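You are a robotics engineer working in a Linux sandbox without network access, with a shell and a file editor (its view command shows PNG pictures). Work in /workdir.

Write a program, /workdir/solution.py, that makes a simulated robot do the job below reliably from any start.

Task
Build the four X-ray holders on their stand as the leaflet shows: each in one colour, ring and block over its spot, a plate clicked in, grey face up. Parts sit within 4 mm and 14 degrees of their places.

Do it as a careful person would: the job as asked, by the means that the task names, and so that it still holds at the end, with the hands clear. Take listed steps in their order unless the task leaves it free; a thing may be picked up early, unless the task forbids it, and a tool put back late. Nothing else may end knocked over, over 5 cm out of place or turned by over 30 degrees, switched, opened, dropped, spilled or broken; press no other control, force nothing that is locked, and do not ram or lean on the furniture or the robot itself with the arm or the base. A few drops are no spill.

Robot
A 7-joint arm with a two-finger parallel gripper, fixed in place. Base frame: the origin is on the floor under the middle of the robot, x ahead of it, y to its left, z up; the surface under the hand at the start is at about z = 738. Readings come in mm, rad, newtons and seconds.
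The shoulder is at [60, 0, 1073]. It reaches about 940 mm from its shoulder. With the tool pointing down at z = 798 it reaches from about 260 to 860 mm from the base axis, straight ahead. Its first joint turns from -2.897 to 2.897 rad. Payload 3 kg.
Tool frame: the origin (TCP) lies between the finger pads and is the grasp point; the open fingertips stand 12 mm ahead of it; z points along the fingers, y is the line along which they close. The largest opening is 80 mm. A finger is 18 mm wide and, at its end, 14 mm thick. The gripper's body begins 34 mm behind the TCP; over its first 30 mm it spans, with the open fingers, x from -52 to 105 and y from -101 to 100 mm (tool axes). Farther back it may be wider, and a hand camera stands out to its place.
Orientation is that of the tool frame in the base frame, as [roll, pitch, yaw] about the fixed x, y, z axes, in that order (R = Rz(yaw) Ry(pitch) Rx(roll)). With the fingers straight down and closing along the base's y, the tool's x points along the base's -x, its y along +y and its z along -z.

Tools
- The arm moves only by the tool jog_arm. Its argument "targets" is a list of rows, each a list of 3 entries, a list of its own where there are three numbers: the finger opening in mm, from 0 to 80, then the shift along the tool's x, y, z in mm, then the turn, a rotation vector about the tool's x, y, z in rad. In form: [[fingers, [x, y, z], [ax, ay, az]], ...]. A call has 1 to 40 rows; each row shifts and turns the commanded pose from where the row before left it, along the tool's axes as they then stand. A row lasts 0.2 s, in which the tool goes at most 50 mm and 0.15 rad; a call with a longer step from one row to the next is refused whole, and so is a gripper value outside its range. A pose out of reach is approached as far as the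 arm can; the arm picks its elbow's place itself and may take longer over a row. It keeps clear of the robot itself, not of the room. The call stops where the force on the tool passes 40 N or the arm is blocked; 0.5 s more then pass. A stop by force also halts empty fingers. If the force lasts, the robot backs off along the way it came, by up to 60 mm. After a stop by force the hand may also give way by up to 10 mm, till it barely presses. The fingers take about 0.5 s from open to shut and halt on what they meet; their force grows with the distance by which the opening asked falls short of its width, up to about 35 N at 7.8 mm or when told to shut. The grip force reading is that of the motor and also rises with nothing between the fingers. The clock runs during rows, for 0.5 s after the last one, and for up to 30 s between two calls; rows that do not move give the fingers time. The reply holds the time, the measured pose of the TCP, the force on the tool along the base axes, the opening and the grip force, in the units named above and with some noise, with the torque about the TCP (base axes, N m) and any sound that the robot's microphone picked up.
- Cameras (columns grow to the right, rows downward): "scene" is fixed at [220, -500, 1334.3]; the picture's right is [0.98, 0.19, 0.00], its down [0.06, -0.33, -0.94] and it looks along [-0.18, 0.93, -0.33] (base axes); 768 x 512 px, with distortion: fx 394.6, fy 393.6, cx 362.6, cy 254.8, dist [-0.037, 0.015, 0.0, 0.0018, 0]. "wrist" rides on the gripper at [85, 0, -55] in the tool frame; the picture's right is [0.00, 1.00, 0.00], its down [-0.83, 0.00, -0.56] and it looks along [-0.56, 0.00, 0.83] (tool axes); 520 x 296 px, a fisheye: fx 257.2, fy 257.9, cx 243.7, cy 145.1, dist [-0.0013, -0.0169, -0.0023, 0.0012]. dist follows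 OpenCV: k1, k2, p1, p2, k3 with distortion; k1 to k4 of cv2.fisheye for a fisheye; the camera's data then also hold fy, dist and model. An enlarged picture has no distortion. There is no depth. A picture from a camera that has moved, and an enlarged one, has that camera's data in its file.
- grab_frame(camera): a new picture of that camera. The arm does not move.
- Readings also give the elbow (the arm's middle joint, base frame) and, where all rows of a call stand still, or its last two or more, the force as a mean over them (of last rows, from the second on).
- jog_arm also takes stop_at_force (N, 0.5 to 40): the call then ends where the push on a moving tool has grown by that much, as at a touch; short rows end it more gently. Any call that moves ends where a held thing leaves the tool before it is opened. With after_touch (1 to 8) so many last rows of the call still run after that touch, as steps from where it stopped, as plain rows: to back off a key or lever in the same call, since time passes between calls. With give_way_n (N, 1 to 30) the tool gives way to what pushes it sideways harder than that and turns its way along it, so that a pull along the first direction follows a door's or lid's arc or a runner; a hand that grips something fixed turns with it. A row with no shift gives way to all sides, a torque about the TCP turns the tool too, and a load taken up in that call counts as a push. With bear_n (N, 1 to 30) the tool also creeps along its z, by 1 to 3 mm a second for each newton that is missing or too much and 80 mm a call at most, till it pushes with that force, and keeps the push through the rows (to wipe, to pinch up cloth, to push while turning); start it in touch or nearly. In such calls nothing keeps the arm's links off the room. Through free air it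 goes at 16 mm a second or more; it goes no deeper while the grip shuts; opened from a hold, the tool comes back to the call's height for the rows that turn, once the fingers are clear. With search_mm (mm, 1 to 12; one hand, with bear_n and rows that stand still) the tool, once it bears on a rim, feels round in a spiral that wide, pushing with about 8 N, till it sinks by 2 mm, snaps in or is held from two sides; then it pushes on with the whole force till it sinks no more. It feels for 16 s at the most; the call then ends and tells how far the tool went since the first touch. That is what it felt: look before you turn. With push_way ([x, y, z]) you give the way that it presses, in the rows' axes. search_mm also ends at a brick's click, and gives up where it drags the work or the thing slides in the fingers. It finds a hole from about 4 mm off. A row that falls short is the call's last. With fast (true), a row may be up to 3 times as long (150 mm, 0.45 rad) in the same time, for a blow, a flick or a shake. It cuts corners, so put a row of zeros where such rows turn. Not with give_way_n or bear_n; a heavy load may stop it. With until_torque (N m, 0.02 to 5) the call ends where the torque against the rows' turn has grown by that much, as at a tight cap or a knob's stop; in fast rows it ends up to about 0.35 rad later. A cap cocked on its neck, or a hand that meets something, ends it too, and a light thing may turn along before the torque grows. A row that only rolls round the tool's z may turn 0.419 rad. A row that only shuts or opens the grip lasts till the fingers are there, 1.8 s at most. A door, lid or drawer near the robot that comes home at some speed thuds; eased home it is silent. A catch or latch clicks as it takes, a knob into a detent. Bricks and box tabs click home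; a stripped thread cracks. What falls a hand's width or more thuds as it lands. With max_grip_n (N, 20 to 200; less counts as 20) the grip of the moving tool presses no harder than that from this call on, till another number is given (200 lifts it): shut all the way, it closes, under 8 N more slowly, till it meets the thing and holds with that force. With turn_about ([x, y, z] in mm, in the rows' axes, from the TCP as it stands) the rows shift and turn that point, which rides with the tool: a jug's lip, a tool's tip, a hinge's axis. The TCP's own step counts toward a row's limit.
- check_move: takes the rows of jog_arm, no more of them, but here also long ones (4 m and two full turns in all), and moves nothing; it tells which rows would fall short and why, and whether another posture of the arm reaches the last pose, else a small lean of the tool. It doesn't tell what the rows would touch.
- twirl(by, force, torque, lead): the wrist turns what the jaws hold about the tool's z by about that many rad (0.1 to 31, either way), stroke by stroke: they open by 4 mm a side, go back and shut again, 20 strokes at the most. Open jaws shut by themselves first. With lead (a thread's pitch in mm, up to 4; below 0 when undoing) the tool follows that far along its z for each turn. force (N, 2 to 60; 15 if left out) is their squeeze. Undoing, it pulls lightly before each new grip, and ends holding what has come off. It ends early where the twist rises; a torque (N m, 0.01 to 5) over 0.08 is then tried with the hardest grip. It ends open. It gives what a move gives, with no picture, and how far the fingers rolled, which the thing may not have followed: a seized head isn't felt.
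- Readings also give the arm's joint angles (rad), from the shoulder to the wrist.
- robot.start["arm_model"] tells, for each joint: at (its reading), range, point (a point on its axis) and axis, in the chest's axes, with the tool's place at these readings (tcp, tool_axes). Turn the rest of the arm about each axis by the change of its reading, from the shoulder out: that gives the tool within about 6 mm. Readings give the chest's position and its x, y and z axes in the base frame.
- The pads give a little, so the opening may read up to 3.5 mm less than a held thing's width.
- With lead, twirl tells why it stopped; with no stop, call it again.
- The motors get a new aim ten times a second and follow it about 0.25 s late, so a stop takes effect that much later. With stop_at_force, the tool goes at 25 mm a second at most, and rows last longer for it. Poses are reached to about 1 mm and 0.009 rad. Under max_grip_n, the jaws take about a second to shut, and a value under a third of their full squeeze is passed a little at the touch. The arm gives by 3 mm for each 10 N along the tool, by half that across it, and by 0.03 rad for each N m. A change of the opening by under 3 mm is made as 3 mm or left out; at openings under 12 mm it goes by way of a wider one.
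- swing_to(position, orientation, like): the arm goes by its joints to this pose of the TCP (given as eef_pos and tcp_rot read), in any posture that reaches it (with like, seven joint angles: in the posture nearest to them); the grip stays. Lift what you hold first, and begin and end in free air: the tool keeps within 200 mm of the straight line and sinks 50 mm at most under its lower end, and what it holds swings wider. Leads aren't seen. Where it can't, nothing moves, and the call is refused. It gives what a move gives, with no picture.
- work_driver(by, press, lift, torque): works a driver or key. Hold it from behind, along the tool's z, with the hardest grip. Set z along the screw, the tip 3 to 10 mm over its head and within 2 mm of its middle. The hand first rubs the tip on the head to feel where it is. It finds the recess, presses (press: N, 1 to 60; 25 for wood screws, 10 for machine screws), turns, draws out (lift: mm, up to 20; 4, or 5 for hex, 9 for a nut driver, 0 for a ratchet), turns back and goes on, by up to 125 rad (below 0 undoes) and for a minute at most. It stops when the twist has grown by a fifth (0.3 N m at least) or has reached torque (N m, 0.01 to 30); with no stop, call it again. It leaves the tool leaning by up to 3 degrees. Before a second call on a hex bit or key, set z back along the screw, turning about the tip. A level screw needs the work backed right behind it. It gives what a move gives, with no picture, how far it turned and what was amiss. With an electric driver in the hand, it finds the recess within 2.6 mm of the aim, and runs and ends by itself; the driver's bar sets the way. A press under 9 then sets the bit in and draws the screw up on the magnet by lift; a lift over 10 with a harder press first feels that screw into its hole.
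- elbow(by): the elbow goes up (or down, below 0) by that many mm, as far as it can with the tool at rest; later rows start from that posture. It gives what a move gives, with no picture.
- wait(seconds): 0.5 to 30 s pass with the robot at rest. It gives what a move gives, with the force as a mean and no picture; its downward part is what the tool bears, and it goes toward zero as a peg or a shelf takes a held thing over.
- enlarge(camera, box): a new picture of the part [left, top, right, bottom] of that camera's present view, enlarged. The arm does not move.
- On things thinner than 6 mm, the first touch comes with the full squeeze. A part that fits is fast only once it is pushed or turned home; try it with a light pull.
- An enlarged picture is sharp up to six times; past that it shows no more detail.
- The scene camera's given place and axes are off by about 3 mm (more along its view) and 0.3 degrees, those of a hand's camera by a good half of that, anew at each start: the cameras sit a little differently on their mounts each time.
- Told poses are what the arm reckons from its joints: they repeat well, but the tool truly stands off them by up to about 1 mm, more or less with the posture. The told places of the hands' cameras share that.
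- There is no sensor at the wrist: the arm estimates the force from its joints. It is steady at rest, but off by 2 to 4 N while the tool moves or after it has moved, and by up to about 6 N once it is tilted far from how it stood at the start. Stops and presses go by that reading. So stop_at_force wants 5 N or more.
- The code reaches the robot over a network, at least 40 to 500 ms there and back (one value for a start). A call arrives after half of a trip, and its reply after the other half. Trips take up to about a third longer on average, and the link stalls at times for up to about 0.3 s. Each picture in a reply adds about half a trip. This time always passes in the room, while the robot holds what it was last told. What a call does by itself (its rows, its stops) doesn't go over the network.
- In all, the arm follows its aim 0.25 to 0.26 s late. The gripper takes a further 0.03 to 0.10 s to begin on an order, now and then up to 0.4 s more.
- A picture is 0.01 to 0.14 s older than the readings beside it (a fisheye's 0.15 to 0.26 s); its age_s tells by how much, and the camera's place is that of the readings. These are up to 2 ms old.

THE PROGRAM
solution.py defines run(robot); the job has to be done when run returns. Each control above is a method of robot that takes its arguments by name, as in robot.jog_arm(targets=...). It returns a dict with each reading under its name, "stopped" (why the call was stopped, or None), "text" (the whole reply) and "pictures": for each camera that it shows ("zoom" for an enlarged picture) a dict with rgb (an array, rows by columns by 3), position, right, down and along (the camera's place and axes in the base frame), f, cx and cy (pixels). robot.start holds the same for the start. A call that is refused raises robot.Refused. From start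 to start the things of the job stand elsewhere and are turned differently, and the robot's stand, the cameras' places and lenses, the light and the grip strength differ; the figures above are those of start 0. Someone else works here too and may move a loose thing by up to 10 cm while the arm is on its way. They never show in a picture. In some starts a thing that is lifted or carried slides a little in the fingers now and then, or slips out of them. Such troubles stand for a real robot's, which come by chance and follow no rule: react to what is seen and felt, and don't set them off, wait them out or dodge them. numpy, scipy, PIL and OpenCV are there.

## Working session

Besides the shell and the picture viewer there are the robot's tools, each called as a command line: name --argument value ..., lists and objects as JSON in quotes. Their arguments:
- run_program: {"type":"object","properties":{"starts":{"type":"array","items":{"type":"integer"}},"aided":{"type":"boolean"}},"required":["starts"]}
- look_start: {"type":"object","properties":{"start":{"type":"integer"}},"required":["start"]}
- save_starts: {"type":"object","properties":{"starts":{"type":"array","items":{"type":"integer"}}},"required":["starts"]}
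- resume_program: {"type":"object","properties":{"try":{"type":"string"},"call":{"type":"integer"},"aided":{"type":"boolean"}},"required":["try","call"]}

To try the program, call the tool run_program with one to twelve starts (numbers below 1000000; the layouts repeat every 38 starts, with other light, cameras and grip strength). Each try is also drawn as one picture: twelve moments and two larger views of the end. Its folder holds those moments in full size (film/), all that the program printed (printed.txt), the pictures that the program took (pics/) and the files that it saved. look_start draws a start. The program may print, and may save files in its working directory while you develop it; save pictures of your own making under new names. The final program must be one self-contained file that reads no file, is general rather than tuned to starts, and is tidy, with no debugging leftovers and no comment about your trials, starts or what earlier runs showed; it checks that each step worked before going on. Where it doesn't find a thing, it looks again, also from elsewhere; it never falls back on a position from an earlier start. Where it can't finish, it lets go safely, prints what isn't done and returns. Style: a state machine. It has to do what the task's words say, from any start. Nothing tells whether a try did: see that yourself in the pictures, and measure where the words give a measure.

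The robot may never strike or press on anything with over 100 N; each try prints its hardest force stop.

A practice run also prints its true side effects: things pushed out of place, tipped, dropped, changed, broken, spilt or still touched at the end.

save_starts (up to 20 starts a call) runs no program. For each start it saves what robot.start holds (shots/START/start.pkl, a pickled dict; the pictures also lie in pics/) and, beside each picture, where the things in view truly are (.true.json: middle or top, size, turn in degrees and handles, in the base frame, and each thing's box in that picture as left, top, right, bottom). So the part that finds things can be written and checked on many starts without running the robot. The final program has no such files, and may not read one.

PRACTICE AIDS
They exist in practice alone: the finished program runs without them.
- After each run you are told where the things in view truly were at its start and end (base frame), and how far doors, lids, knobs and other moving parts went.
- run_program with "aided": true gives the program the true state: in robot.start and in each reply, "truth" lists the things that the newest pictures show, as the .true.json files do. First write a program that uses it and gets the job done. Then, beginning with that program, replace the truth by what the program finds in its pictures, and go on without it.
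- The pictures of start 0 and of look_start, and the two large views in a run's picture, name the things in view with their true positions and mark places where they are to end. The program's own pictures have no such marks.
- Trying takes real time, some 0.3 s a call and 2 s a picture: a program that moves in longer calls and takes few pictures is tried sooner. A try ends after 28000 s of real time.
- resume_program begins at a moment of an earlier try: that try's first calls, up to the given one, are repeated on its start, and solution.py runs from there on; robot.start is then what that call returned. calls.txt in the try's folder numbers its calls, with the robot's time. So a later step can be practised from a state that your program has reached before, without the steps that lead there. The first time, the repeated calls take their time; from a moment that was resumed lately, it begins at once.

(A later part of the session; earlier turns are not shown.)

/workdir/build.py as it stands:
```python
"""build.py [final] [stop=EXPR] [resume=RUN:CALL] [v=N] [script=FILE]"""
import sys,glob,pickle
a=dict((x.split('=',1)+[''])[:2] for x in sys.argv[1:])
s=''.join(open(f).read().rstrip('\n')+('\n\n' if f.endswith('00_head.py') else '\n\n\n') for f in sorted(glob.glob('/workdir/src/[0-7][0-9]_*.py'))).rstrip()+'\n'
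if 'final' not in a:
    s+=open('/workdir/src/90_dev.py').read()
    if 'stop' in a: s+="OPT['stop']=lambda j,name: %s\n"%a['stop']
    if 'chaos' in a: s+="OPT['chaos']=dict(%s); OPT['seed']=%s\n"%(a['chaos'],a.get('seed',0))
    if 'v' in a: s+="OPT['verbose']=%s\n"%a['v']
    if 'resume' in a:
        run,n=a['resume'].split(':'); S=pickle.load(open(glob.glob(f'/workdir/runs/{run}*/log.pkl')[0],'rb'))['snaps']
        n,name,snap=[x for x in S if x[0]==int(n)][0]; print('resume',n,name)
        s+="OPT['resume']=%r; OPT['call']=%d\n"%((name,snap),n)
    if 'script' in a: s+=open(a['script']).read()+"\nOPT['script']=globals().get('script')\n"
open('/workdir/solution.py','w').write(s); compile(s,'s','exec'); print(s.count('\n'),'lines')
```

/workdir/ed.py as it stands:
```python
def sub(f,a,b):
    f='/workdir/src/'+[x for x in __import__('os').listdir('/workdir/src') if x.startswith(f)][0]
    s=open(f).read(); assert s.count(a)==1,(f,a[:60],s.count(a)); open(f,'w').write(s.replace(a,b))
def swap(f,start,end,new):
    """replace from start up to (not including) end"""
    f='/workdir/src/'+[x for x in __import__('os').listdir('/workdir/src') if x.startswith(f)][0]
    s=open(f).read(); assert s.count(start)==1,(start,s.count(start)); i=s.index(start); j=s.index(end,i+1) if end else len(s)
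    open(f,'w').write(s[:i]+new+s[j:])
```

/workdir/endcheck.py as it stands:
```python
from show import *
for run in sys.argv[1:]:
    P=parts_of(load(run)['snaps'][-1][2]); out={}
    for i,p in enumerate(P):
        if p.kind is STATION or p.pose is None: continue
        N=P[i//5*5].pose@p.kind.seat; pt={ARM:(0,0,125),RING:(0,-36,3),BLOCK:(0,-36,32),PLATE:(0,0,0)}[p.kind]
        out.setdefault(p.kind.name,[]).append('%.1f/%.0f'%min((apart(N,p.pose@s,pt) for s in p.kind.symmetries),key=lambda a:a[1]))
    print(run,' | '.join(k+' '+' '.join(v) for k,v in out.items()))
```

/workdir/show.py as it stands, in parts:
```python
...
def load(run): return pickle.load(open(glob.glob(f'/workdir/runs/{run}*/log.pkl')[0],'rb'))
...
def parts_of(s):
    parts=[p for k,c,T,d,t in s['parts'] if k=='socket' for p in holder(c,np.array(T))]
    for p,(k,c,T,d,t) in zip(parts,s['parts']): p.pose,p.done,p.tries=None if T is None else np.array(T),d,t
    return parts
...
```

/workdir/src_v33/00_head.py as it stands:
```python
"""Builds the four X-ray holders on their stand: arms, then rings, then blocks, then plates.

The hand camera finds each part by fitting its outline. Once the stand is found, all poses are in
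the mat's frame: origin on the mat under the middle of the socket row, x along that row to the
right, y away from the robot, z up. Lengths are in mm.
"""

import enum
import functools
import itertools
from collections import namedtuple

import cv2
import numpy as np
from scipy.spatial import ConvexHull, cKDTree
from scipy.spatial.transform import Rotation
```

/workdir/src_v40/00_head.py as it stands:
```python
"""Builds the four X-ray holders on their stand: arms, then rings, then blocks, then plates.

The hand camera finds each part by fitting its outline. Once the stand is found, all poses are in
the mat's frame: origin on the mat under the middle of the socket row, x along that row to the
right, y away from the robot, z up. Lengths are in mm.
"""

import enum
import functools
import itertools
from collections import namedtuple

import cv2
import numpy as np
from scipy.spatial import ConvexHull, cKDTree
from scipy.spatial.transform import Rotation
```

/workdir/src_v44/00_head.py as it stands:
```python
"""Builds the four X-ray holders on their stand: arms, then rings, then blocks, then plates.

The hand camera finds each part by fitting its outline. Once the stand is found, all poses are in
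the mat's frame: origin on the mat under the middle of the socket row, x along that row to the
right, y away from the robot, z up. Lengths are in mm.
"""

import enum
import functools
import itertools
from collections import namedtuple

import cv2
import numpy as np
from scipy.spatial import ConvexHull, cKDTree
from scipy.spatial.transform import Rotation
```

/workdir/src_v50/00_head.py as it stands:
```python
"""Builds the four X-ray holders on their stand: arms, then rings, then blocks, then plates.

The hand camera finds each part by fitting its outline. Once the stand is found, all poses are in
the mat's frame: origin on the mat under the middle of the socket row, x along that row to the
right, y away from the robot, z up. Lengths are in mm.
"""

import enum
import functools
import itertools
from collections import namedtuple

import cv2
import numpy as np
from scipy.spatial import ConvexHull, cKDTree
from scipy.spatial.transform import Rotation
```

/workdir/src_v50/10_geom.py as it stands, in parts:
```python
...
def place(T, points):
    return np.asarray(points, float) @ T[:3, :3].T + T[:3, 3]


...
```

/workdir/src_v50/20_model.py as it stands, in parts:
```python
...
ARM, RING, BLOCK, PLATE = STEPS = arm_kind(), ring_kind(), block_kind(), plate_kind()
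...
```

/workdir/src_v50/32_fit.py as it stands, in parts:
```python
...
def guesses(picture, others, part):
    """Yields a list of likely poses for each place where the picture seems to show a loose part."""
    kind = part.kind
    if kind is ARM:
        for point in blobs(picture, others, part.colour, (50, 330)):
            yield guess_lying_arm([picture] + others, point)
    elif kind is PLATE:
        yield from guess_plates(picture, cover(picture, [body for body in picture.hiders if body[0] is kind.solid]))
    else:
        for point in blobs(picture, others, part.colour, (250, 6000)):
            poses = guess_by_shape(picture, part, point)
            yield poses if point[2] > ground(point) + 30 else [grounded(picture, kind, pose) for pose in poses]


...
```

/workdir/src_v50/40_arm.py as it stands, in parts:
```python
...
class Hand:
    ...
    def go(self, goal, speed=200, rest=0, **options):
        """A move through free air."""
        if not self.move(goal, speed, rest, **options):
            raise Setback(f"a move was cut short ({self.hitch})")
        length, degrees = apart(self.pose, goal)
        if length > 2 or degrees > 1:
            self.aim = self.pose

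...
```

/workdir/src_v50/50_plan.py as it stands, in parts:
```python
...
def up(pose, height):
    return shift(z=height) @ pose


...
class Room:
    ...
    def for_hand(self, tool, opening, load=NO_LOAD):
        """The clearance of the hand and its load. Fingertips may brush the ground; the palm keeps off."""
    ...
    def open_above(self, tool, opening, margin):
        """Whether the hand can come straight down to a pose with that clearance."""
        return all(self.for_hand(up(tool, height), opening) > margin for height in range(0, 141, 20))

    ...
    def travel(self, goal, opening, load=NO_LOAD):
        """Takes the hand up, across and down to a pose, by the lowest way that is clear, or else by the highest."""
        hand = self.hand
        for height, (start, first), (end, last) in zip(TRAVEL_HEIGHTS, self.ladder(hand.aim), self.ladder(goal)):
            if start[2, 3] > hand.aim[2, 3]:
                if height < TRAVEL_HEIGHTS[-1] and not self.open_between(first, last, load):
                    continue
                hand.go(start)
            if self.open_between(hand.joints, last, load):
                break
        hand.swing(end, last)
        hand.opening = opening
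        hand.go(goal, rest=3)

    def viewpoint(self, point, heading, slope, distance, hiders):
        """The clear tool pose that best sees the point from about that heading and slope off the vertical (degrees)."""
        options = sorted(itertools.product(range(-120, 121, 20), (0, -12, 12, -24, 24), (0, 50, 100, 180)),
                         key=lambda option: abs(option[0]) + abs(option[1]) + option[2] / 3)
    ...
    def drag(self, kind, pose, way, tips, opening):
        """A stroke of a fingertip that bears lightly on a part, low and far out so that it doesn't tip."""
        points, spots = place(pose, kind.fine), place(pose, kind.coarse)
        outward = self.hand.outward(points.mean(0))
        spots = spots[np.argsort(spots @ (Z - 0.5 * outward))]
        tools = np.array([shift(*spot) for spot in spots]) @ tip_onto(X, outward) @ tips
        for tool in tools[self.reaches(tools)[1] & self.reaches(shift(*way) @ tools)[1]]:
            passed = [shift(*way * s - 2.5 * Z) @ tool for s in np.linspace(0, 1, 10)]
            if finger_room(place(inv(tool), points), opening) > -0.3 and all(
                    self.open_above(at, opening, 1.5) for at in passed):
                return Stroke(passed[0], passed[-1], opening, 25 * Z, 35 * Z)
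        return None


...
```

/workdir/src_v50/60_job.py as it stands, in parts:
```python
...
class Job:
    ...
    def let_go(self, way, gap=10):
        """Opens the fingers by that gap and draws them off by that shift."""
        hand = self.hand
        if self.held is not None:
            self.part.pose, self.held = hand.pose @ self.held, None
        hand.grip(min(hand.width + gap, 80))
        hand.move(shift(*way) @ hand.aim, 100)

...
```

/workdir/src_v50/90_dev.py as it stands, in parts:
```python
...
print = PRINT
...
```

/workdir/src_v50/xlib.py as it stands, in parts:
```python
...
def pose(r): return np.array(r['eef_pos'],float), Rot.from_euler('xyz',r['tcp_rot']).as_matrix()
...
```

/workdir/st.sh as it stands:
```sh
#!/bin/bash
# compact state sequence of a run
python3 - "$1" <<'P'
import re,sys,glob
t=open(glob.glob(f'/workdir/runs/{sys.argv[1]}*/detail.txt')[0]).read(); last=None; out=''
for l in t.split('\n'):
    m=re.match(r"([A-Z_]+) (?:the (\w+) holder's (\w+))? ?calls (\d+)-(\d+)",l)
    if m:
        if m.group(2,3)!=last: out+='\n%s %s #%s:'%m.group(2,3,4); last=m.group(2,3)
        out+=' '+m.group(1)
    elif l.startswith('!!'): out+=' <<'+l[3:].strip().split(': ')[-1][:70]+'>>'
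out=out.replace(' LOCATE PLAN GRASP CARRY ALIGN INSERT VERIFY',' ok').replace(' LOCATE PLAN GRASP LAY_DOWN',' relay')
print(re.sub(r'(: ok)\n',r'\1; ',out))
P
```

```bash
cd /workdir && grep -h -A3 "heard: snap" runs/028_start1[3-6]/detail.txt | cut -c1-140 | head -70; for s in 14 15 18 19; do ./st.sh 028_start$s | tail -3 | cut -c1-400; done
```

```text
    #541 jog_arm t924.0 at [-117.   -36.8  154. ] F[-0.2 -4.  13.4] w32.3  ['heard: snap']
    #542 jog_arm t925.0 at [-116.4  -36.9  154.9] F[-0.1 -1.5  2.8] w32.3  
    #543 jog_arm t927.3 at [-116.4  -37.8  155.2] F[-2.   1.6 -1.1] w42.5  
    #544 jog_arm t928.6 at [-116.7  -37.3  183.7] F[-1.9  1.1 -0.5] w42.5  
--
    #579 jog_arm t983.0 at [-39.9 -37.8 153.2] F[-0.9 -5.4 18. ] w32.3  ['heard: snap']
    #580 jog_arm t984.0 at [-39.9 -39.2 154.1] F[-2.2 -2.2  4.5] w32.3  
    #581 jog_arm t986.1 at [-39.9 -39.7 154.4] F[-1.3 -1.  -1. ] w42.5  
    #582 jog_arm t987.4 at [-39.8 -38.7 182.5] F[-1.4 -0.7 -1.7] w42.5  
--
    #615 jog_arm t1039.1 at [ 39.2 -38.3 153.8] F[-0.3 -2.2 11.1] w32.6  ['heard: snap']
    #616 jog_arm t1040.2 at [ 39.5 -38.6 154.8] F[-1.9 -2.9  2.7] w32.3  
    #617 jog_arm t1041.8 at [ 39.4 -39.  154.1] F[-2.1 -1.9  1.8] w42.5  
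    #618 jog_arm t1043.0 at [ 39.2 -39.3 184.6] F[-0.4 -1.2 -1.9] w42.5  
--
    #652 jog_arm t1095.8 at [117.2 -37.7 153.3] F[-2.7 -4.6 15.5] w32.6  ['heard: snap']
    #653 jog_arm t1096.8 at [116.5 -38.4 154.2] F[-0.9 -1.7  2.5] w32.3  
    #654 jog_arm t1098.4 at [116.3 -38.3 153.4] F[-2.4 -2.2  0.1] w42.5  
    #655 jog_arm t1099.7 at [116.9 -37.9 183. ] F[-1.  -0.3 -2. ] w42.5  
--
    #596 jog_arm t901.3 at [-40.6 -37.3 154.7] F[ 1.9 -4.8 13.1] w32.5  ['heard: snap']
    #597 jog_arm t902.3 at [-40.2 -38.3 155.5] F[ 0.6 -1.7 -0.1] w32.3  
    #598 jog_arm t903.8 at [-39.8 -38.7 154.6] F[ 0.5 -0.8 -0.2] w42.4  
    #599 jog_arm t904.8 at [-40.1 -37.5 184.9] F[ 3.6 -0.6 -0.9] w42.4  
--
    #633 jog_arm t951.1 at [-118.2  -36.6  154.7] F[ 1.8 -4.2 14. ] w32.3  ['heard: snap']
    #634 jog_arm t951.9 at [-117.7  -37.8  155.6] F[-0.1 -3.   2. ] w32.3  
    #635 jog_arm t953.2 at [-117.5  -38.   154.4] F[-0.  -1.6  0.5] w42.4  
    #636 jog_arm t954.3 at [-117.2  -38.3  184.4] F[ 2.  -2.9 -0.9] w42.4  
--
    #670 jog_arm t999.8 at [116.8 -37.3 156.4] F[ 0.6 -4.2 11.6] w32.1  ['heard: snap']
    #671 jog_arm t1000.7 at [116.8 -38.5 157. ] F[ 2.2 -3.   0.7] w32.1  
    #672 jog_arm t1002.1 at [116.7 -38.4 156.4] F[ 2.6 -1.4 -0.5] w42.1  
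    #673 jog_arm t1003.2 at [116.6 -38.7 186.4] F[ 0.5 -2.9 -1.8] w42.1  
--
    #709 jog_arm t1051.3 at [ 40.  -37.5 153.7] F[ 1.3 -8.5 19.8] w32.3  ['heard: snap']
    #710 jog_arm t1052.4 at [ 39.4 -39.2 154.7] F[ 1.2 -3.4  4.7] w32.3  
    #711 jog_arm t1054.3 at [ 39.3 -39.6 155. ] F[ 1.4 -0.6  0.9] w42.4  
    #712 jog_arm t1055.3 at [ 39.4 -38.2 183.3] F[ 1.7 -2.5 -1.7] w42.4  
--
    #571 jog_arm t806.2 at [-39.8 -37.2 154.1] F[ 0.4 -3.9 13.7] w32.6  ['heard: snap']
    #572 jog_arm t807.0 at [-40.  -38.4 155. ] F[-0.2 -1.2  1.9] w32.6  
    #573 jog_arm t808.2 at [-40.1 -38.5 154.1] F[-0.6  0.9 -0.6] w42.5  
    #574 jog_arm t809.2 at [-40.2 -38.4 184.3] F[ 0.5  0.8 -1.1] w42.5  
--
    #609 jog_arm t854.2 at [-116.6  -37.1  153.6] F[ 0.5 -5.2 12.7] w32.6  ['heard: snap']
    #610 jog_arm t855.0 at [-116.6  -38.   154.5] F[ 0.7 -1.6  1.9] w32.6  
    #611 jog_arm t856.4 at [-116.9  -38.3  153.7] F[ 0.1 -0.1 -0.9] w42.5  
    #612 jog_arm t857.4 at [-116.6  -38.4  183.9] F[-1.7  1.8 -2.3] w42.5  
--
    #645 jog_arm t899.8 at [117.  -37.4 154.4] F[-0.7 -1.8 10.7] w32.6  ['heard: snap']
    #646 jog_arm t900.6 at [116.1 -37.9 155.1] F[ 0.4 -0.3  1.1] w32.6  
    #647 jog_arm t902.0 at [116.7 -37.8 154.3] F[ 0.1 -0.1 -1.4] w42.5  
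    #648 jog_arm t903.0 at [116.7 -38.1 184.2] F[-0.3 -0.4 -1.7] w42.5  
--
    #681 jog_arm t946.1 at [ 38.9 -37.5 156.3] F[-0.9 -2.5 10. ] w32.2  ['heard: snap']
    #682 jog_arm t946.9 at [ 38.9 -37.7 157.1] F[ 0.1 -1.3 -0.6] w32.2  
    #683 jog_arm t948.3 at [ 39.1 -37.4 156. ] F[ 0.3 -0.4 -1.6] w42.2  
    #684 jog_arm t949.3 at [ 38.8 -37.7 186.3] F[-0.7 -0.3 -2.2] w42.2  
--
    #590 jog_arm t919.3 at [-40.2 -37.4 153.6] F[ 0.2 -5.7 18.6] w32.5  ['heard: snap']
    #591 jog_arm t920.4 at [-40.  -38.8 154.6] F[-0.3 -2.1  3.6] w32.5  
    #592 jog_arm t922.7 at [-39.9 -39.3 154.7] F[-0.2  0.2  0.2] w42.4  
    #593 jog_arm t923.8 at [-39.8 -38.5 182.8] F[ 0.4 -0.6  1.2] w42.4  
--
    #627 jog_arm t971.4 at [-117.7  -37.8  155.1] F[ 0.9 -2.9 15.6] w32.2  ['heard: snap']
    #628 jog_arm t972.2 at [-117.4  -38.9  155.7] F[-0.  -1.1  2.7] w32.2  
    #629 jog_arm t973.8 at [-117.3  -39.   154.7] F[-0.   0.9  0.4] w42.2  
    #630 jog_arm t974.9 at [-117.5  -39.2  184.9] F[1.1 0.4 0.1] w42.2  
--
teal ring #357: relay ok
teal block #413: ok; green block #446: ok; orange block #479: relay ok
purple block #534: ok; orange plate #568: ok; teal plate #605: ok; green plate #642: ok; purple plate #679: ok; green plate #718: INSPECT PARK <<All four holders are built.>>
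orange ring #298: ok; green ring #331: relay ok
green block #387: ok; purple block #421: ok; orange block #454: relay ok
teal block #510: ok; orange plate #543: ok; teal plate #580: ok; green plate #618: ok; purple plate #654: ok; green plate #690: INSPECT PARK <<All four holders are built.>>
orange ring #316: ok; purple ring #349: relay ok
green block #404: ok; orange block #438: relay ok
purple block #493: ok; teal block #527: ok; orange plate #560: ok; teal plate #597: ok; green plate #634: ok; purple plate #671: ok; green plate #708: INSPECT PARK <<All four holders are built.>>
green arm #86: ok; orange arm #119: ok; purple arm #152: ok; teal arm #185: ok; green ring #226: ok; purple ring #259: relay ok
teal ring #314: ok; orange ring #347: ok; purple block #380: ok; orange block #420: relay ok
teal block #480: ok; green block #513: ok; orange plate #546: ok; teal plate #590: ok; green plate #626: ok; purple plate #664: ok; green plate #700: INSPECT PARK <<All four holders are built.>>
```

```bash
cd /workdir && ls runs/029_start52 runs/028_start19; ls -ld --time-style=full-iso runs/02[6-9]* src_v28 src_v32 | cut -c30-; ls -lt --time-style=full-iso tmp/*.py | cut -c30- | awk '$3>"06:00" && $3<"09:30"' | head -60; grep -h -A3 "heard: snap" runs/029_start5[247]/detail.txt | grep -o "w[34][0-9]\.[0-9]" | sort | uniq -c
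```

```text
runs/028_start19:
calls.txt
detail.txt
film
film.png
log.pkl
pics
printed.txt
solution.py

runs/029_start52:
calls.txt
detail.txt
film
film.png
log.pkl
pics
printed.txt
solution.py
 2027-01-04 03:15:27.183007997 +0000 runs/026_start10
 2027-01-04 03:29:00.027037706 +0000 runs/026_start11
 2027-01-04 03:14:06.547005050 +0000 runs/026_start12
 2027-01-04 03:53:56.811092413 +0000 runs/027_start11
 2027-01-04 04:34:34.607181512 +0000 runs/028_start13
 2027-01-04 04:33:41.955179588 +0000 runs/028_start14
 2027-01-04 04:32:23.219176710 +0000 runs/028_start15
 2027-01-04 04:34:35.375181540 +0000 runs/028_start16
 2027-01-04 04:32:14.563176394 +0000 runs/028_start17
 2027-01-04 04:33:09.339178396 +0000 runs/028_start18
 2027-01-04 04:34:31.431181396 +0000 runs/028_start19
 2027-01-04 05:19:44.131280543 +0000 runs/029_start52
 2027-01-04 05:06:24.211251307 +0000 runs/029_start54
 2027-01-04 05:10:38.191260589 +0000 runs/029_start57
 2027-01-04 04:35:41.937438781 +0000 src_v28
 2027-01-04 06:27:28.873306527 +0000 src_v32
      2 w32.0
      6 w32.1
      8 w32.3
      4 w32.4
      2 w36.0
      6 w36.1
      8 w36.3
      4 w36.4
```

```bash
cd /workdir && diff runs/028_start19/solution.py runs/029_start52/solution.py | cut -c1-200; cat runs/028_start1[3-9]/printed.txt | head -30
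```

```text
860,862c860,862
<     """Refines a pose that has been measured before."""
<     return fit(pictures, part.looks(pose), pose, (0.6, 0.6, 0.3, 0.008, 0.008, 0.008), NARROW,
<                shift(*place(pose, part.kind.looks[0][0].middle)))
---
>     """Refines a pose that has been measured before. An arm's thin outline may change it less."""
>     spread = np.array([0.6, 0.6, 0.3, 0.008, 0.008, 0.008]) * (1 if part.kind is ARM else 2)
>     return fit(pictures, part.looks(pose), pose, spread, NARROW, shift(*place(pose, part.kind.looks[0][0].middle)))
1444a1445
>             ringed = any(fit_seated(self.mask(pictures, ring), ring).share > 0.8 for ring in mounted if ring.kind is RING)
1446c1447,1448
<                 other.done = other.base.done and self.is_seated(other, self.mask(pictures, other))
---
>                 implied = other.kind is ARM and ringed
>                 other.done = other.base.done and self.is_seated(other, self.mask(pictures, other), implied)
1451c1453,1454
<     def is_seated(part, pictures):
---
>     def is_seated(part, pictures, implied):
>         """Measures a part at or over its seat. A seated ring hides its arm, but implies that this is seated too."""
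1453c1456
<         if found.share < 0.75:
---
>         if found.share < 0.75 and not implied:
1456c1459
<         part.pose = found.pose if found.share > LIKELY else None
---
>         part.pose = found.pose if found.share > LIKELY or implied else None
1466,1467c1469,1470
<     def let_go(self, way):
<         """Opens the fingers a little and draws them off by that shift."""
---
>     def let_go(self, way, gap=10):
>         """Opens the fingers by that gap and draws them off by that shift."""
1471c1474
<         hand.grip(min(hand.width + 10, 80))
---
>         hand.grip(min(hand.width + gap, 80))
1623c1626
<             if base.share < 0.35 and base.length > 30:
---
>             if base.share < 0.2 and base.length > 30:
1647c1650
<             self.let_go(30 * Z)
---
>             self.let_go(30 * Z, 4 if kind is PLATE else 10)
1825a1829
> OPT['chaos']=dict(arm=.1,ring=.2,block=.2,plate=.1); OPT['seed']=5
All four holders are built.
All four holders are built.
All four holders are built.
All four holders are built.
All four holders are built.
All four holders are built.
All four holders are built.
```

```bash
cd /workdir && export OMP_NUM_THREADS=1 OPENBLAS_NUM_THREADS=1; ./py endcheck.py 028_start13 028_start14 028_start15 028_start16 028_start17 028_start18 028_start19 047_start130 047_start131 047_start132; grep -h -B4 -A3 "heard: snap" runs/028_start1[7-9]/detail.txt | grep jog | cut -c1-140 | head -100; grep -c "heard: snap" runs/028*/detail.txt;  grep -h "heard" runs/028*/detail.txt | grep -v snap | cut -c1-160
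```

```text
028_start13 arm 0.6/0 0.4/0 0.8/0 0.6/0 | ring 2.2/3 2.1/3 2.1/3 2.3/3 | block 2.8/2 2.8/2 2.9/2 2.7/3 | plate 2.8/2 2.8/2 2.8/2 2.5/2
028_start14 arm 0.4/0 0.4/0 0.7/0 2.1/1 | ring 1.6/2 1.6/2 1.5/2 1.7/2 | block 1.8/2 2.0/2 2.1/2 2.9/2 | plate 1.8/2 1.9/2 2.0/2 2.9/2
028_start15 arm 0.7/0 0.9/0 0.6/0 0.8/0 | ring 1.6/2 1.7/2 1.6/2 1.9/2 | block 2.2/2 2.4/2 2.2/2 2.3/2 | plate 2.3/2 2.4/2 2.2/2 2.3/2
028_start16 arm 2.1/1 2.4/1 2.0/1 2.6/2 | ring 1.9/2 1.7/2 1.9/2 2.0/2 | block 2.9/1 3.2/2 2.5/2 3.2/2 | plate 2.9/2 3.1/2 2.5/2 3.3/3
028_start17 arm 0.5/0 0.8/0 0.5/0 0.5/0 | ring 1.4/2 1.7/3 1.8/2 1.6/2 | block 2.1/2 2.3/2 2.4/2 2.3/2 | plate 2.2/3 2.3/2 2.5/2 2.4/2
028_start18 arm 0.5/0 0.5/0 0.9/0 0.9/0 | ring 1.6/2 1.8/2 1.0/1 1.5/2 | block 1.9/2 2.1/2 2.1/2 2.5/2 | plate 1.9/2 1.9/2 2.2/2 2.4/2
028_start19 arm 1.7/1 2.1/2 2.0/1 0.4/0 | ring 2.5/3 2.4/3 2.4/2 2.3/3 | block 2.8/2 3.2/3 4.0/3 2.4/2 | plate 2.7/2 3.0/3 4.0/3 2.4/2
047_start130 arm 0.6/0 0.3/0 0.5/0 1.0/0 | ring 2.1/3 2.3/3 2.1/3 2.0/2 | block 2.8/2 2.4/2 2.5/2 2.7/2 | plate 2.7/2 2.3/2 2.5/2 2.7/2
047_start131 arm 0.6/0 0.4/0 0.8/0 0.3/0 | ring 1.8/3 2.1/3 2.2/3 2.1/3 | block 2.3/2 2.4/2 2.4/2 2.3/2 | plate 2.2/2 2.3/2 2.3/2 2.3/3
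047_start132 arm 1.1/0 1.1/0 0.6/0 0.9/0 | ring 2.2/2 1.9/2 2.1/2 2.2/2 | block 2.8/2 2.8/2 2.6/2 2.6/2 | plate 2.7/2 2.7/2 2.6/2 2.4/2
    #518 jog_arm t782.5 at [-118.5  -38.1  159.2] F[-0.1  1.6  0.1] w32.2 stopped in row 4: the force on the tool changed by as much as was 
    #519 jog_arm t783.6 at [-118.5  -37.8  158.9] F[0.5 1.1 2.9] w32.2  
    #520 jog_arm t784.6 at [-118.6  -37.4  158.6] F[ 0.8 -1.4  9.7] w32.2  
    #521 jog_arm t785.6 at [-118.6  -37.3  158.6] F[ 0.4 -2.3 13.6] w32.2  
    #522 jog_arm t786.7 at [-118.4  -36.8  155.7] F[ 0.4 -0.2 13.3] w32.2  ['heard: snap']
    #523 jog_arm t787.5 at [-117.9  -37.6  156.7] F[0.5 1.2 3. ] w32.2  
    #524 jog_arm t788.9 at [-118.3  -37.6  155.6] F[-0.2  1.8  0.4] w42.0  
    #525 jog_arm t790.7 at [-118.4  -37.9  185.2] F[ 1.7  1.1 -1.8] w42.0  
    #555 jog_arm t832.4 at [-38.8 -36.8 158.2] F[0.  0.6 1.1] w32.5 stopped in row 4: the force on the tool changed by as much as was asked;
    #556 jog_arm t833.4 at [-38.9 -36.7 158.1] F[ 0.3 -0.4  3.9] w32.5  
    #557 jog_arm t834.5 at [-38.9 -36.2 158.1] F[ 0.2 -2.   9.4] w32.5  
    #558 jog_arm t835.5 at [-38.6 -36.5 158. ] F[-0.2 -3.  11.5] w32.5  
    #559 jog_arm t836.5 at [-38.1 -36.6 154.9] F[ 1.1 -3.1 12.5] w32.5  ['heard: snap']
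    #560 jog_arm t837.3 at [-38.8 -37.2 155.8] F[ 0.4 -0.9  1.8] w32.5  
    #561 jog_arm t838.6 at [-38.7 -37.3 154.8] F[ 0.8  0.6 -0.7] w42.3  
    #562 jog_arm t839.6 at [-38.7 -37.7 184.8] F[ 1.3 -0.4 -1.4] w42.3  
    #592 jog_arm t880.4 at [ 40.7 -38.1 157. ] F[2.  0.1 3.3] w32.5  
    #593 jog_arm t881.5 at [ 39.9 -37.9 156.5] F[ 0.9 -0.1  5.3] w32.5  
    #594 jog_arm t882.5 at [ 40.4 -37.6 155.3] F[ 1.6 -0.   7.9] w32.5  ['heard: snap']
    #595 jog_arm t883.3 at [ 40.  -38.8 156. ] F[1.4 1.5 1.7] w32.5  
    #596 jog_arm t884.6 at [ 39.8 -38.8 155. ] F[ 0.2  0.6 -1. ] w42.3  
    #597 jog_arm t885.6 at [ 40.2 -38.6 184.9] F[ 1.7  1.3 -0.6] w42.3  
    #628 jog_arm t927.5 at [117.  -38.6 155.8] F[ 1.7 -2.7  5.1] w32.5  
    #629 jog_arm t928.5 at [116.5 -38.4 155.5] F[ 1.4 -2.5  9.2] w32.5  
    #630 jog_arm t929.5 at [117.  -38.3 155.3] F[ 1.4 -2.6 13.1] w32.5  
    #631 jog_arm t930.5 at [116.7 -38.1 154.5] F[ 0.9 -3.4 15.2] w32.5  
    #632 jog_arm t931.5 at [117.1 -38.5 152.5] F[ 2.2 -3.4 16.1] w32.5  ['heard: snap']
    #633 jog_arm t932.6 at [117.3 -39.5 153.7] F[ 1.4 -0.9  2.5] w32.5  
    #634 jog_arm t934.0 at [116.2 -38.9 152.5] F[ 1.1 -0.1 -0.8] w42.3  
    #635 jog_arm t935.0 at [116.  -39.3 182. ] F[ 0.4 -0.6 -0.9] w42.3  
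    #584 jog_arm t835.9 at [-38.1 -38.3 158.1] F[0.6 0.2 4.9] w32.4  
    #585 jog_arm t836.9 at [-38.2 -37.8 158.1] F[ 0.3 -0.7  8.3] w32.4  
    #586 jog_arm t837.9 at [-38.6 -37.7 158. ] F[ 0.2 -2.6 12.6] w32.4  
    #587 jog_arm t838.8 at [-38.8 -37.8 157.9] F[ 0.2 -3.6 15.9] w32.4  
    #588 jog_arm t839.8 at [-38.7 -38.  153.7] F[ 0.9 -3.1 14.1] w32.5  ['heard: snap']
    #589 jog_arm t840.6 at [-38.8 -38.6 154.5] F[-0.4 -1.5  3.8] w32.4  
    #590 jog_arm t842.0 at [-38.6 -37.9 153.7] F[ 0.9 -0.1  0.8] w42.4  
    #591 jog_arm t842.9 at [-38.  -38.4 183.7] F[-1.3 -0.3 -1.2] w42.4  
    #621 jog_arm t881.7 at [-117.9  -37.5  158.8] F[-0.8  0.8  0.9] w32.4 stopped in row 4: the force on the tool changed by as much as was 
    #622 jog_arm t882.7 at [-118.   -37.2  157.5] F[-0.4 -2.3  4.1] w32.4  
    #623 jog_arm t883.6 at [-118.2  -36.9  157. ] F[-1.  -2.5  5.5] w32.4  
    #624 jog_arm t884.6 at [-118.7  -37.2  156.4] F[ 0.1 -3.5  8. ] w32.4  
    #625 jog_arm t885.6 at [-118.   -36.8  155.1] F[ 0.3 -2.2 10.6] w32.4  ['heard: snap']
    #626 jog_arm t886.4 at [-118.4  -37.5  155.9] F[ 0.1 -0.5  0.5] w32.4  
    #627 jog_arm t887.6 at [-117.4  -37.5  155. ] F[-1.8 -0.1 -0.4] w42.4  
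    #628 jog_arm t888.5 at [-118.1  -37.6  184.6] F[ 0.1 -1.3 -1.1] w42.4  
    #658 jog_arm t927.6 at [116.4 -38.2 158.1] F[ 1.  -0.5  2.4] w32.4  
    #659 jog_arm t928.6 at [116.7 -38.7 157. ] F[ 1.2 -0.9  4.4] w32.4  
    #660 jog_arm t929.6 at [116.9 -38.6 156.6] F[ 1.  -2.4  9.2] w32.4  
    #661 jog_arm t930.6 at [117.2 -37.7 156.4] F[ 1.4 -4.4 11.4] w32.4  
    #662 jog_arm t931.5 at [116.7 -37.7 154.5] F[ 1.2 -3.8 12.2] w32.4  ['heard: snap']
    #663 jog_arm t932.3 at [116.7 -38.8 155.5] F[-0.8 -1.   0.8] w32.4  
    #664 jog_arm t933.5 at [116.4 -39.2 154.5] F[-0.1  0.3  0.1] w42.4  
    #665 jog_arm t934.5 at [116.8 -39.6 183.9] F[-2.2 -0.5 -0.2] w42.4  
    #695 jog_arm t973.3 at [ 38.4 -37.3 159.4] F[-0.8 -1.2 -0.1] w32.4 stopped in row 3: the force on the tool changed by as much as was ask
    #696 jog_arm t974.3 at [ 38.3 -36.8 158.9] F[-0.4 -1.3  3.7] w32.4  
    #697 jog_arm t975.3 at [ 38.4 -36.9 159.3] F[-0.5 -1.9  8.5] w32.4  
    #698 jog_arm t976.2 at [ 38.4 -36.4 159.4] F[ 1.  -3.2 11.8] w32.4  
    #699 jog_arm t977.2 at [ 38.8 -36.9 155.7] F[-1.  -3.4 10.2] w32.4  ['heard: snap']
    #700 jog_arm t978.0 at [ 38.9 -37.5 156.5] F[-1.  -0.6  3. ] w32.4  
    #701 jog_arm t979.4 at [ 37.9 -37.4 155.4] F[ 1.6 -0.3 -0.6] w42.4  
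    #702 jog_arm t980.3 at [ 37.9 -37.6 185.9] F[-0.4 -0.3 -1.1] w42.4  
    #571 jog_arm t902.5 at [-39.2 -38.  157.8] F[ 0.4 -0.4  5.5] w32.1  
    #572 jog_arm t903.6 at [-39.3 -37.8 157.7] F[ 0.5 -1.   8.5] w32.1  
    #573 jog_arm t904.7 at [-39.3 -37.5 157.7] F[ 0.7 -2.2 11.5] w32.1  
    #574 jog_arm t905.9 at [-39.4 -37.8 157.5] F[ 1.2 -3.4 15.8] w32.1  
    #575 jog_arm t906.9 at [-39.7 -37.7 153.7] F[ 0.1 -3.4 13.8] w32.1  ['heard: snap']
    #576 jog_arm t907.9 at [-39.  -38.1 154.5] F[ 0.1 -1.2  3.9] w32.1  
    #577 jog_arm t910.0 at [-39.2 -39.  155. ] F[ 0.4  0.9 -0.4] w42.0  
    #578 jog_arm t911.1 at [-39.4 -38.  182.9] F[-0.8  1.5  0.6] w42.0  
    #614 jog_arm t964.8 at [-115.9  -38.9  156.7] F[-1.4 -1.8  4.5] w32.1  
    #615 jog_arm t965.9 at [-116.5  -38.6  156.1] F[-1.2 -2.9  7.1] w32.1  
    #616 jog_arm t967.0 at [-116.9  -38.9  155.4] F[-1.6 -3.5 10.5] w32.1  
    #617 jog_arm t968.1 at [-116.7  -38.3  154.1] F[-1.9 -3.5 12.2] w32.1  ['heard: snap']
    #618 jog_arm t969.0 at [-116.7  -39.1  155. ] F[-2.4 -1.6  2.1] w32.1  
    #619 jog_arm t970.5 at [-116.8  -39.3  154. ] F[-2.7 -0.7  0.5] w42.0  
    #620 jog_arm t971.6 at [-115.8  -39.4  183.9] F[-1.5  0.2 -0.8] w42.0  
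    #651 jog_arm t1015.8 at [117.  -37.2 157.5] F[-1.2 -1.1  5.8] w32.1  
    #652 jog_arm t1016.9 at [117.2 -37.  157.5] F[-1.1 -2.4  9. ] w32.1  
    #653 jog_arm t1018.0 at [117.5 -37.4 157.3] F[-0.9 -3.2 13.1] w32.1  
    #654 jog_arm t1019.1 at [117.  -36.8 156.7] F[-1.  -4.1 16.2] w32.1  
    #655 jog_arm t1020.3 at [117.3 -36.5 155.1] F[-0.8 -2.1 14.7] w32.1  ['heard: snap']
    #656 jog_arm t1021.5 at [116.9 -37.8 154.5] F[-0.8  0.2 -2. ] w32.4  
    #657 jog_arm t1023.1 at [116.9 -37.8 154.6] F[-0.4  1.6 -2.2] w42.3  
    #658 jog_arm t1024.2 at [116.8 -37.6 185.5] F[-1.3 -0.6 -0.1] w42.3  
    #688 jog_arm t1068.1 at [ 39.2 -37.5 156.9] F[0.7 0.2 5.6] w32.1  
    #689 jog_arm t1069.2 at [ 39.2 -37.5 157.6] F[ 1.  -1.9  9.5] w32.1  
    #690 jog_arm t1070.4 at [ 39.3 -37.1 157.6] F[ 1.  -3.  13.2] w32.1  
    #691 jog_arm t1071.5 at [ 39.3 -36.8 154.1] F[ 1.  -3.1 12. ] w32.1  ['heard: snap']
    #692 jog_arm t1072.4 at [ 39.4 -37.5 155. ] F[ 1.1 -0.7  2.1] w32.1  
    #693 jog_arm t1073.7 at [ 39.5 -37.9 154.1] F[ 1.1  1.  -0.2] w42.0  
    #694 jog_arm t1074.8 at [ 39.4 -37.5 184.1] F[ 0.3  0.3 -2. ] w42.0  
runs/028_start13/detail.txt:4
runs/028_start14/detail.txt:4
runs/028_start15/detail.txt:4
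runs/028_start16/detail.txt:4
runs/028_start17/detail.txt:4
runs/028_start18/detail.txt:4
runs/028_start19/detail.txt:4
```

```bash
cd /workdir && export OMP_NUM_THREADS=1 OPENBLAS_NUM_THREADS=1; cat > tmp/l.py <<'E'
from show import *
for run in ['028_start16','028_start19','028_start14']:
    S=load(run)['snaps']; print(run)
    last={}
    for (n,name,s),(n0,name0,s0) in zip(S[1:],S):
        if name0 in('VERIFY','INSPECT'):
            P=parts_of(s); i=s0['part']
            if name0=='VERIFY':
                a=P[i//5*5+1]; 
                if a.pose is not None: last.setdefault(a.colour,[]).append('%s %s'%(P[i].kind.name,(place(a.pose,(0,0,125))-P[i//5*5].pose[:3,3])[:2].round(1)))
    for k,v in last.items(): print('  ',k,' '.join(v))
E
./py tmp/l.py; ./py endcheck.py $(ls -d runs/04[57]* runs/032* | xargs -n1 basename) | cut -d'|' -f1,3
```

```text
028_start16
   orange arm [-0.1 -1.3] ring [-1.1 -1.3] block [-1.1 -0.9] plate [-1.  -2.1]
   green arm [ 0.1 -0. ] ring [-0.1 -1. ] block [ 0.4 -0.9] plate [-0.9 -1.5]
   teal arm [-0.1 -0.9] ring [-0.2 -1.7] block [-0.3 -1.3] plate [-0.5 -1. ]
   purple arm [ 0.4 -0. ] ring [-0.8 -1.2] block [-1.  -1.7] plate [-0.9 -1.7]
028_start19
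   green arm [-0.3 -0.2] ring [-0.3 -1.1] block [-0.4 -1.3] plate [-0.2 -0.3]
   orange arm [-0.2  0.9] ring [-0.  -1.2] block [-0.  -0.8] plate [-1.6 -1.6]
   purple arm [0.9 0.3] ring [-0.5 -1.3] block [-0.3 -0.7] plate [-1.6 -1.3]
   teal arm [0.2 0.1] ring [ 0.1 -1.2] block [ 0.2 -0.4] plate [-1.  -1.2]
028_start14
   green arm [-0.9 -0.5] ring [-0.  -1.4] block [-0.3 -0.7] plate [-1.7 -1.8]
   orange arm [-0.   0.3] ring [-0.6 -0.9] block [ 0.  -0.8] plate [ 0.  -0.7]
   purple arm [-0.4 -0.2] ring [-0.1 -1.1] block [-0.1 -0.8] plate [-0.1 -0.7]
   teal arm [0.1 0.1] ring [-0.1 -0.7] block [-0.6 -0.5] plate [ 0.1 -0.6]
032_start78 arm 1.1/0 1.1/0 1.2/0 1.8/0 | block 2.7/2 2.9/2 2.9/2 3.2/2 
032_start79 arm 1.1/0 0.8/0 0.5/0 0.6/0 | block 3.0/2 2.9/2 2.3/2 2.3/2 
032_start86 arm 0.4/0 0.7/0 1.1/0 0.5/0 | block 2.6/2 2.7/2 3.0/2 2.4/2 
032_start87 arm 0.7/0 0.3/0 0.6/0 0.4/0 | block 2.9/2 2.5/2 2.6/2 2.5/2 
032_start88 arm 0.9/0 0.4/0 0.8/0 0.9/0 | block 2.5/2 2.3/2 2.7/2 2.8/2 
032_start91 arm 0.3/0 0.8/0 0.5/0 0.6/0 | block 2.1/2 2.6/2 2.5/2 2.4/2 
032_start94 arm 0.6/0 0.6/0 0.7/0 0.6/0 | block 2.5/2 2.6/2 2.6/2 2.5/2 
032_start95 arm 1.0/0 0.6/0 0.5/0 0.6/0 | block 2.4/2 2.5/2 2.6/2 2.6/2 
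045_start122 arm 0.4/0 0.3/0 0.6/0 0.5/0 | block 2.2/2 2.5/2 2.6/2 2.3/2 
045_start123 arm 0.9/0 1.0/0 1.6/0 1.2/0 | block 2.6/2 2.8/2 3.4/2 3.2/2 
045_start124 arm 0.5/0 0.6/0 0.6/0 0.1/0 | block 2.4/2 2.4/2 2.4/2 2.1/2 
045_start125 arm 0.6/0 0.4/0 0.9/0 0.6/0 | block 2.6/2 2.6/2 2.9/2 2.4/2 
045_start126 arm 0.7/0 0.4/0 0.6/0 0.6/0 | block 2.5/2 2.4/2 2.6/2 2.5/2 
045_start127 arm 0.4/0 0.3/0 0.7/0 0.4/0 | block 2.4/2 2.7/2 2.6/2 2.5/2 
045_start128 arm 0.5/0 0.7/0 0.8/0 0.7/0 | block 2.4/2 2.6/2 2.7/2 2.5/2 
045_start129 arm 1.0/0 1.0/0 0.6/0 0.5/0 | block 2.7/2 2.7/2 2.4/2 2.4/2 
047_start130 arm 0.6/0 0.3/0 0.5/0 1.0/0 | block 2.8/2 2.4/2 2.5/2 2.7/2 
047_start131 arm 0.6/0 0.4/0 0.8/0 0.3/0 | block 2.3/2 2.4/2 2.4/2 2.3/2 
047_start132 arm 1.1/0 1.1/0 0.6/0 0.9/0 | block 2.8/2 2.8/2 2.6/2 2.6/2 
047_start133 arm 0.8/0 0.5/0 0.7/0 0.5/0 | block 2.4/2 2.3/2 2.4/2 2.4/2 
047_start134 arm 0.9/0 0.7/0 0.2/0 0.7/0 | block 2.5/2 2.5/2 2.3/2 2.5/2 
047_start135 arm 0.2/0 0.7/0 0.1/0 0.5/0 | block 2.1/2 2.6/2 2.2/2 2.4/2 
047_start136 arm 0.8/0 0.3/0 0.8/0 0.5/0 | block 2.6/2 2.4/2 2.6/2 2.4/2 
047_start137 arm 0.3/0 0.7/0 0.4/0 1.1/0 | block 2.3/2 2.4/2 2.7/2 2.7/2 
047_start138 arm 1.0/0 0.7/0 0.6/0 0.7/0 | block 2.9/2 2.7/2 2.8/3 2.7/2 
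```

```bash
cd /workdir && cat > tmp/e.py <<'E'
from ed import *
sub('50','''        hand.opening = opening
        hand.go(goal, rest=3)
''','''        hand.opening = opening
        if self.open_above(goal, opening, 8):
            hand.go(goal, rest=3)
        else:
            hand.go(goal, 50, rest=3, stop_at_force=12)
''')
sub('50','''                    self.open_above(at, opening, 1.5) for at in passed):''','''                    self.for_hand(at, opening) > 1.5 and self.open_above(up(at, 10), opening, 4) for at in passed):''')
sub('60','''            self.let_go(30 * Z, 4 if kind is PLATE else 10)
''','''            if kind is PLATE:
                self.let_go(11 * Z, 4)  # the fingertips leave the block's side lugs before they open wide
            self.let_go(30 * Z)
''')
E
./py tmp/e.py; python3 build.py resume=050_start155:1267 "stop=name=='LOCATE' and j.part.colour!='purple'"
```

```text
resume 1267 INSERT
1962 lines
```

resume_program --try "050_start155" --call 1267 --aided true

```text
start 155: the program ran to its end; ended at 2506 s after 17 calls; force stops 1, the hardest at 62 N; side effects: none; picture: runs/052_start155/film.png
truly, at the start (base frame, mm): teal collared arm middle [390.0, 490.0, 813.0], turned -32.0 degrees; teal aiming ring middle [669.0, 449.0, 759.0], turned -32.0 degrees; teal holder block middle [722.0, 291.0, 756.0], turned -7.0 degrees; orange collared arm middle [350.0, 427.0, 813.0], turned -32.0 degrees; orange aiming ring middle [239.0, 720.0, 759.0], turned -32.0 degrees; orange holder block middle [559.0, 277.0, 756.0], turned -31.0 degrees; purple collared arm middle [335.0, 525.0, 813.0], turned -32.0 degrees; purple aiming ring middle [838.0, 392.0, 749.0], turned -177.0 degrees; purple holder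 block middle [252.0, 562.0, 774.0], turned -32.0 degrees; green collared arm middle [295.0, 461.0, 813.0], turned -32.0 degrees; green aiming ring middle [317.0, 671.0, 759.0], turned -32.0 degrees; green holder block middle [139.0, 593.0, 756.0], turned -166.0 degrees; sleeved plate middle [466.0, 442.0, 761.0], turned -32.0 degrees; sleeved plate middle [423.0, 375.0, 761.0], turned -32.0 degrees; sleeved plate middle [529.0, 402.0, 761.0], turned -32.0 degrees; sleeved plate middle [487.0, 335.0, 761.0], turned -32.0 degrees
truly, at the end (base frame, mm): teal collared arm middle [403.0, 638.0, 827.0], turned -32.0 degrees; teal aiming ring middle [387.0, 612.0, 825.0], turned -32.0 degrees; teal holder block middle [388.0, 615.0, 885.0], turned -32.0 degrees; orange collared arm middle [470.0, 596.0, 827.0], turned -32.0 degrees; orange aiming ring middle [453.0, 571.0, 825.0], turned -32.0 degrees; orange holder block middle [455.0, 573.0, 885.0], turned -32.0 degrees; purple collared arm middle [536.0, 555.0, 827.0], turned -32.0 degrees; purple aiming ring middle [520.0, 529.0, 825.0], turned -32.0 degrees; purple holder block middle [521.0, 531.0, 885.0], turned -32.0 degrees; green collared arm middle [602.0, 513.0, 827.0], turned -32.0 degrees; green aiming ring middle [585.0, 487.0, 825.0], turned -32.0 degrees; green holder block middle [586.0, 490.0, 885.0], turned -32.0 degrees; sleeved plate middle [453.0, 402.0, 752.0], turned -49.0 degrees; sleeved plate middle [383.0, 607.0, 900.0], turned 148.0 degrees; sleeved plate middle [516.0, 523.0, 900.0], turned -32.0 degrees; sleeved plate middle [465.0, 355.0, 756.0], turned -12.0 degrees
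STOPPED by dev
```

```bash
cd /workdir; diff -r src src_v50 | cut -c1-160; cut -c1-200 runs/052_start155/detail.txt; ./st.sh 050_start155 | tail -30 | cut -c1-330
```

```text
diff -r src/50_plan.py src_v50/50_plan.py
138,141c138
<         if self.open_above(goal, opening, 8):
<             hand.go(goal, rest=3)
<         else:
<             hand.go(goal, 50, rest=3, stop_at_force=12)
---
>         hand.go(goal, rest=3)
289c286
<                     self.for_hand(at, opening) > 1.5 and self.open_above(up(at, 10), opening, 4) for at in passed):
---
>                     self.open_above(at, opening, 1.5) for at in passed):
diff -r src/60_job.py src_v50/60_job.py
353,355c353
<             if kind is PLATE:
<                 self.let_go(11 * Z, 4)  # the fingertips leave the block's side lugs before they open wide
<             self.let_go(30 * Z)
---
>             self.let_go(30 * Z, 4 if kind is PLATE else 10)
    #1269 jog_arm t2486.2 at [ 40.4 -34.  164.4] F[ 1.1 -0.1  3.3] w31.9 stopped in row 4: the force on the tool changed by as much as was asked; the commanded pose now lies on the row's line, as far 
    #1270 jog_arm t2487.3 at [ 40.5 -34.  164. ] F[ 1.  -3.1  9.3] w31.9  
    #1271 jog_arm t2488.4 at [ 40.8 -33.8 163.6] F[ 0.7 -2.1 10.3] w31.9  
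    #1272 jog_arm t2489.5 at [ 41.1 -33.4 163.4] F[ 0.4 -3.1 13.6] w31.9  
    #1273 jog_arm t2490.6 at [ 40.8 -33.6 160.5] F[ 1.  -3.3 13. ] w32.2  ['heard: snap']
    #1274 jog_arm t2491.5 at [ 40.9 -33.9 161.3] F[ 1.3 -1.1  4.8] w32.2  
    #1275 jog_arm t2493.1 at [ 40.6 -34.1 160.8] F[0.8 0.3 2.8] w36.1  
    #1276 jog_arm t2494.0 at [ 40.8 -33.5 170.2] F[1.6 1.5 0.2] w36.1  
    #1277 jog_arm t2495.3 at [ 40.7 -33.6 170.3] F[1.7 1.3 0.2] w46.2  
    #1278 jog_arm t2496.4 at [ 40.4 -33.9 200.5] F[1.6 0.1 1.3] w46.2  
INSERT the purple holder's plate calls 1268-1278 t2496 cpu 0.0
VERIFY the purple holder's plate calls 1278-1284 t2506 cpu 0.6
    fit purple ring pics [1, 2] x2 share 0.91 n414 [39.31 -0.1  66.55] r[2.7 0.2 0.2]
    fit purple arm pics [1, 2] x2 share 0.84 n109 [39.25 -0.56 13.63] r[ 0.1  0.1 -0. ]
    fit purple block pics [1, 2] x1 share 0.97 n239 [ 39.41  -0.95 116.6 ] r[ 2.  -0.6 -0.2]
    fit light plate pics [1, 2] x1 share 1.00 n308 [ 38.91 -38.09 150.07] r[ 2.1 -0.9  0.1]
    TRUTH [ 39.5 -37.8 149.8] tilt 2 mine [ 38.9 -38.1 150.1]
!! STOPPED by dev
frame [502.7323, 576.0552, 750.2132, -0.0001, 0.0001, -0.5618] mount [0.3057, -1.7616, -0.0248, 0.0011, 0.0008, -0.0009]

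None None #0: FIND_STAND CALIBRATE SURVEY
green arm #86: ok; orange arm #119: ok; purple arm #152: LOCATE PLAN GRASP <<CHAOS #168 drops the purple holder's arm at [-65. -75. 185.], w 0.0>> CARRY <<a swing was cut short ()>> RECOVER LOCATE SURVEY relay ok
teal arm #254: ok; teal ring #287: relay ok
orange ring #342: ok; green ring #375: relay ok
purple ring #430: relay ok
orange block #485: ok; green block #518: LOCATE PLAN GRASP <<CHAOS #534 drops the green holder's block at [-161.  -79.  196.], w 0.>> CARRY <<a swing was cut short ()>> RECOVER LOCATE SURVEY
purple block #551: LOCATE PLAN GRASP <<CHAOS #567 drops the purple holder's block at [  1.  -9. 211.], w 0.0>> CARRY <<a swing was cut short ()>> RECOVER LOCATE SURVEY SEARCH
teal block #590: ok; green block #623: ok; purple block #657: LOCATE PLAN SHOVE <<the force on the tool passed its limit at 62 N (the readings are from >> RECOVER LOCATE PLAN SHOVE LOCATE PLAN SHOVE LOCATE PLAN SHOVE LOCATE PLAN SHOVE LOCATE PLAN SHOVE LOCATE PLAN SHOVE LOCATE PLAN SHOVE LOCATE PLAN SHOVE LOCATE PLAN SHOVE LOCAT
orange plate #886: LOCATE PLAN GRASP <<CHAOS #902 drops the orange holder's plate at [  67. -136.  185.], w 0>> CARRY <<a swing was cut short ()>> RECOVER LOCATE SURVEY
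purple plate #925: LOCATE PLAN GRASP <<it has moved>> RECOVER LOCATE PLAN GRASP <<it has moved>> RECOVER LOCATE SURVEY
teal plate #968: LOCATE PLAN GRASP <<CHAOS #984 drops the teal holder's plate at [  -3. -143.  185.], w 0.0>> CARRY <<a swing was cut short ()>> RECOVER LOCATE SURVEY relay ok
green plate #1066: LOCATE PLAN GRASP CARRY <<the held thing left the tool; the commanded pose is now the measured o>> RECOVER LAY_DOWN <<it does not lie in the fingers as it should>> RECOVER LOCATE SURVEY LOCATE PLAN GRASP <<it has moved>> RECOVER LOCATE PLAN GRASP <<it has moved>> RECOVER LOCATE PLAN GRASP <<it has moved>> RECO
purple plate #1131: LOCATE PLAN GRASP <<CHAOS #1147 drops the purple holder's plate at [ 85. -89. 182.], w 0.0>> CARRY <<a swing was cut short ()>> RECOVER LOCATE SURVEY relay
orange plate #1192: LOCATE PLAN SHOVE LOCATE PLAN SHOVE LOCATE PLAN SHOVE LOCATE PLAN SHOVE
purple plate #1244: ok; purple block #1287: LOCATE SURVEY
green plate #1326: SEARCH <<it is nowhere to be seen>> RECOVER
purple block #1406: LOCATE PLAN GRASP <<it does not lie in the fingers as it should>> RECOVER LOCATE PLAN GRASP <<it does not lie in the fingers as it should>> RECOVER LOCATE PLAN GRASP <<it does not lie in the fingers as it should>> RECOVER
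green plate #1450: LOCATE SURVEY
orange plate #1472: LOCATE PLAN GRASP CARRY ALIGN INSERT ALIGN INSERT ALIGN INSERT ALIGN INSERT ALIGN INSERT ALIGN INSERT LAY_DOWN ok
green plate #1648: LOCATE SURVEY LOCATE PLAN SHOVE LOCATE PLAN GRASP <<it has moved>> RECOVER LOCATE PLAN GRASP <<it has moved>> RECOVER LOCATE SURVEY LOCATE PLAN GRASP <<it has moved>> RECOVER
green block #1748: INSPECT PARK <<the purple holder's block; the purple holder's plate; the green holder>>
```

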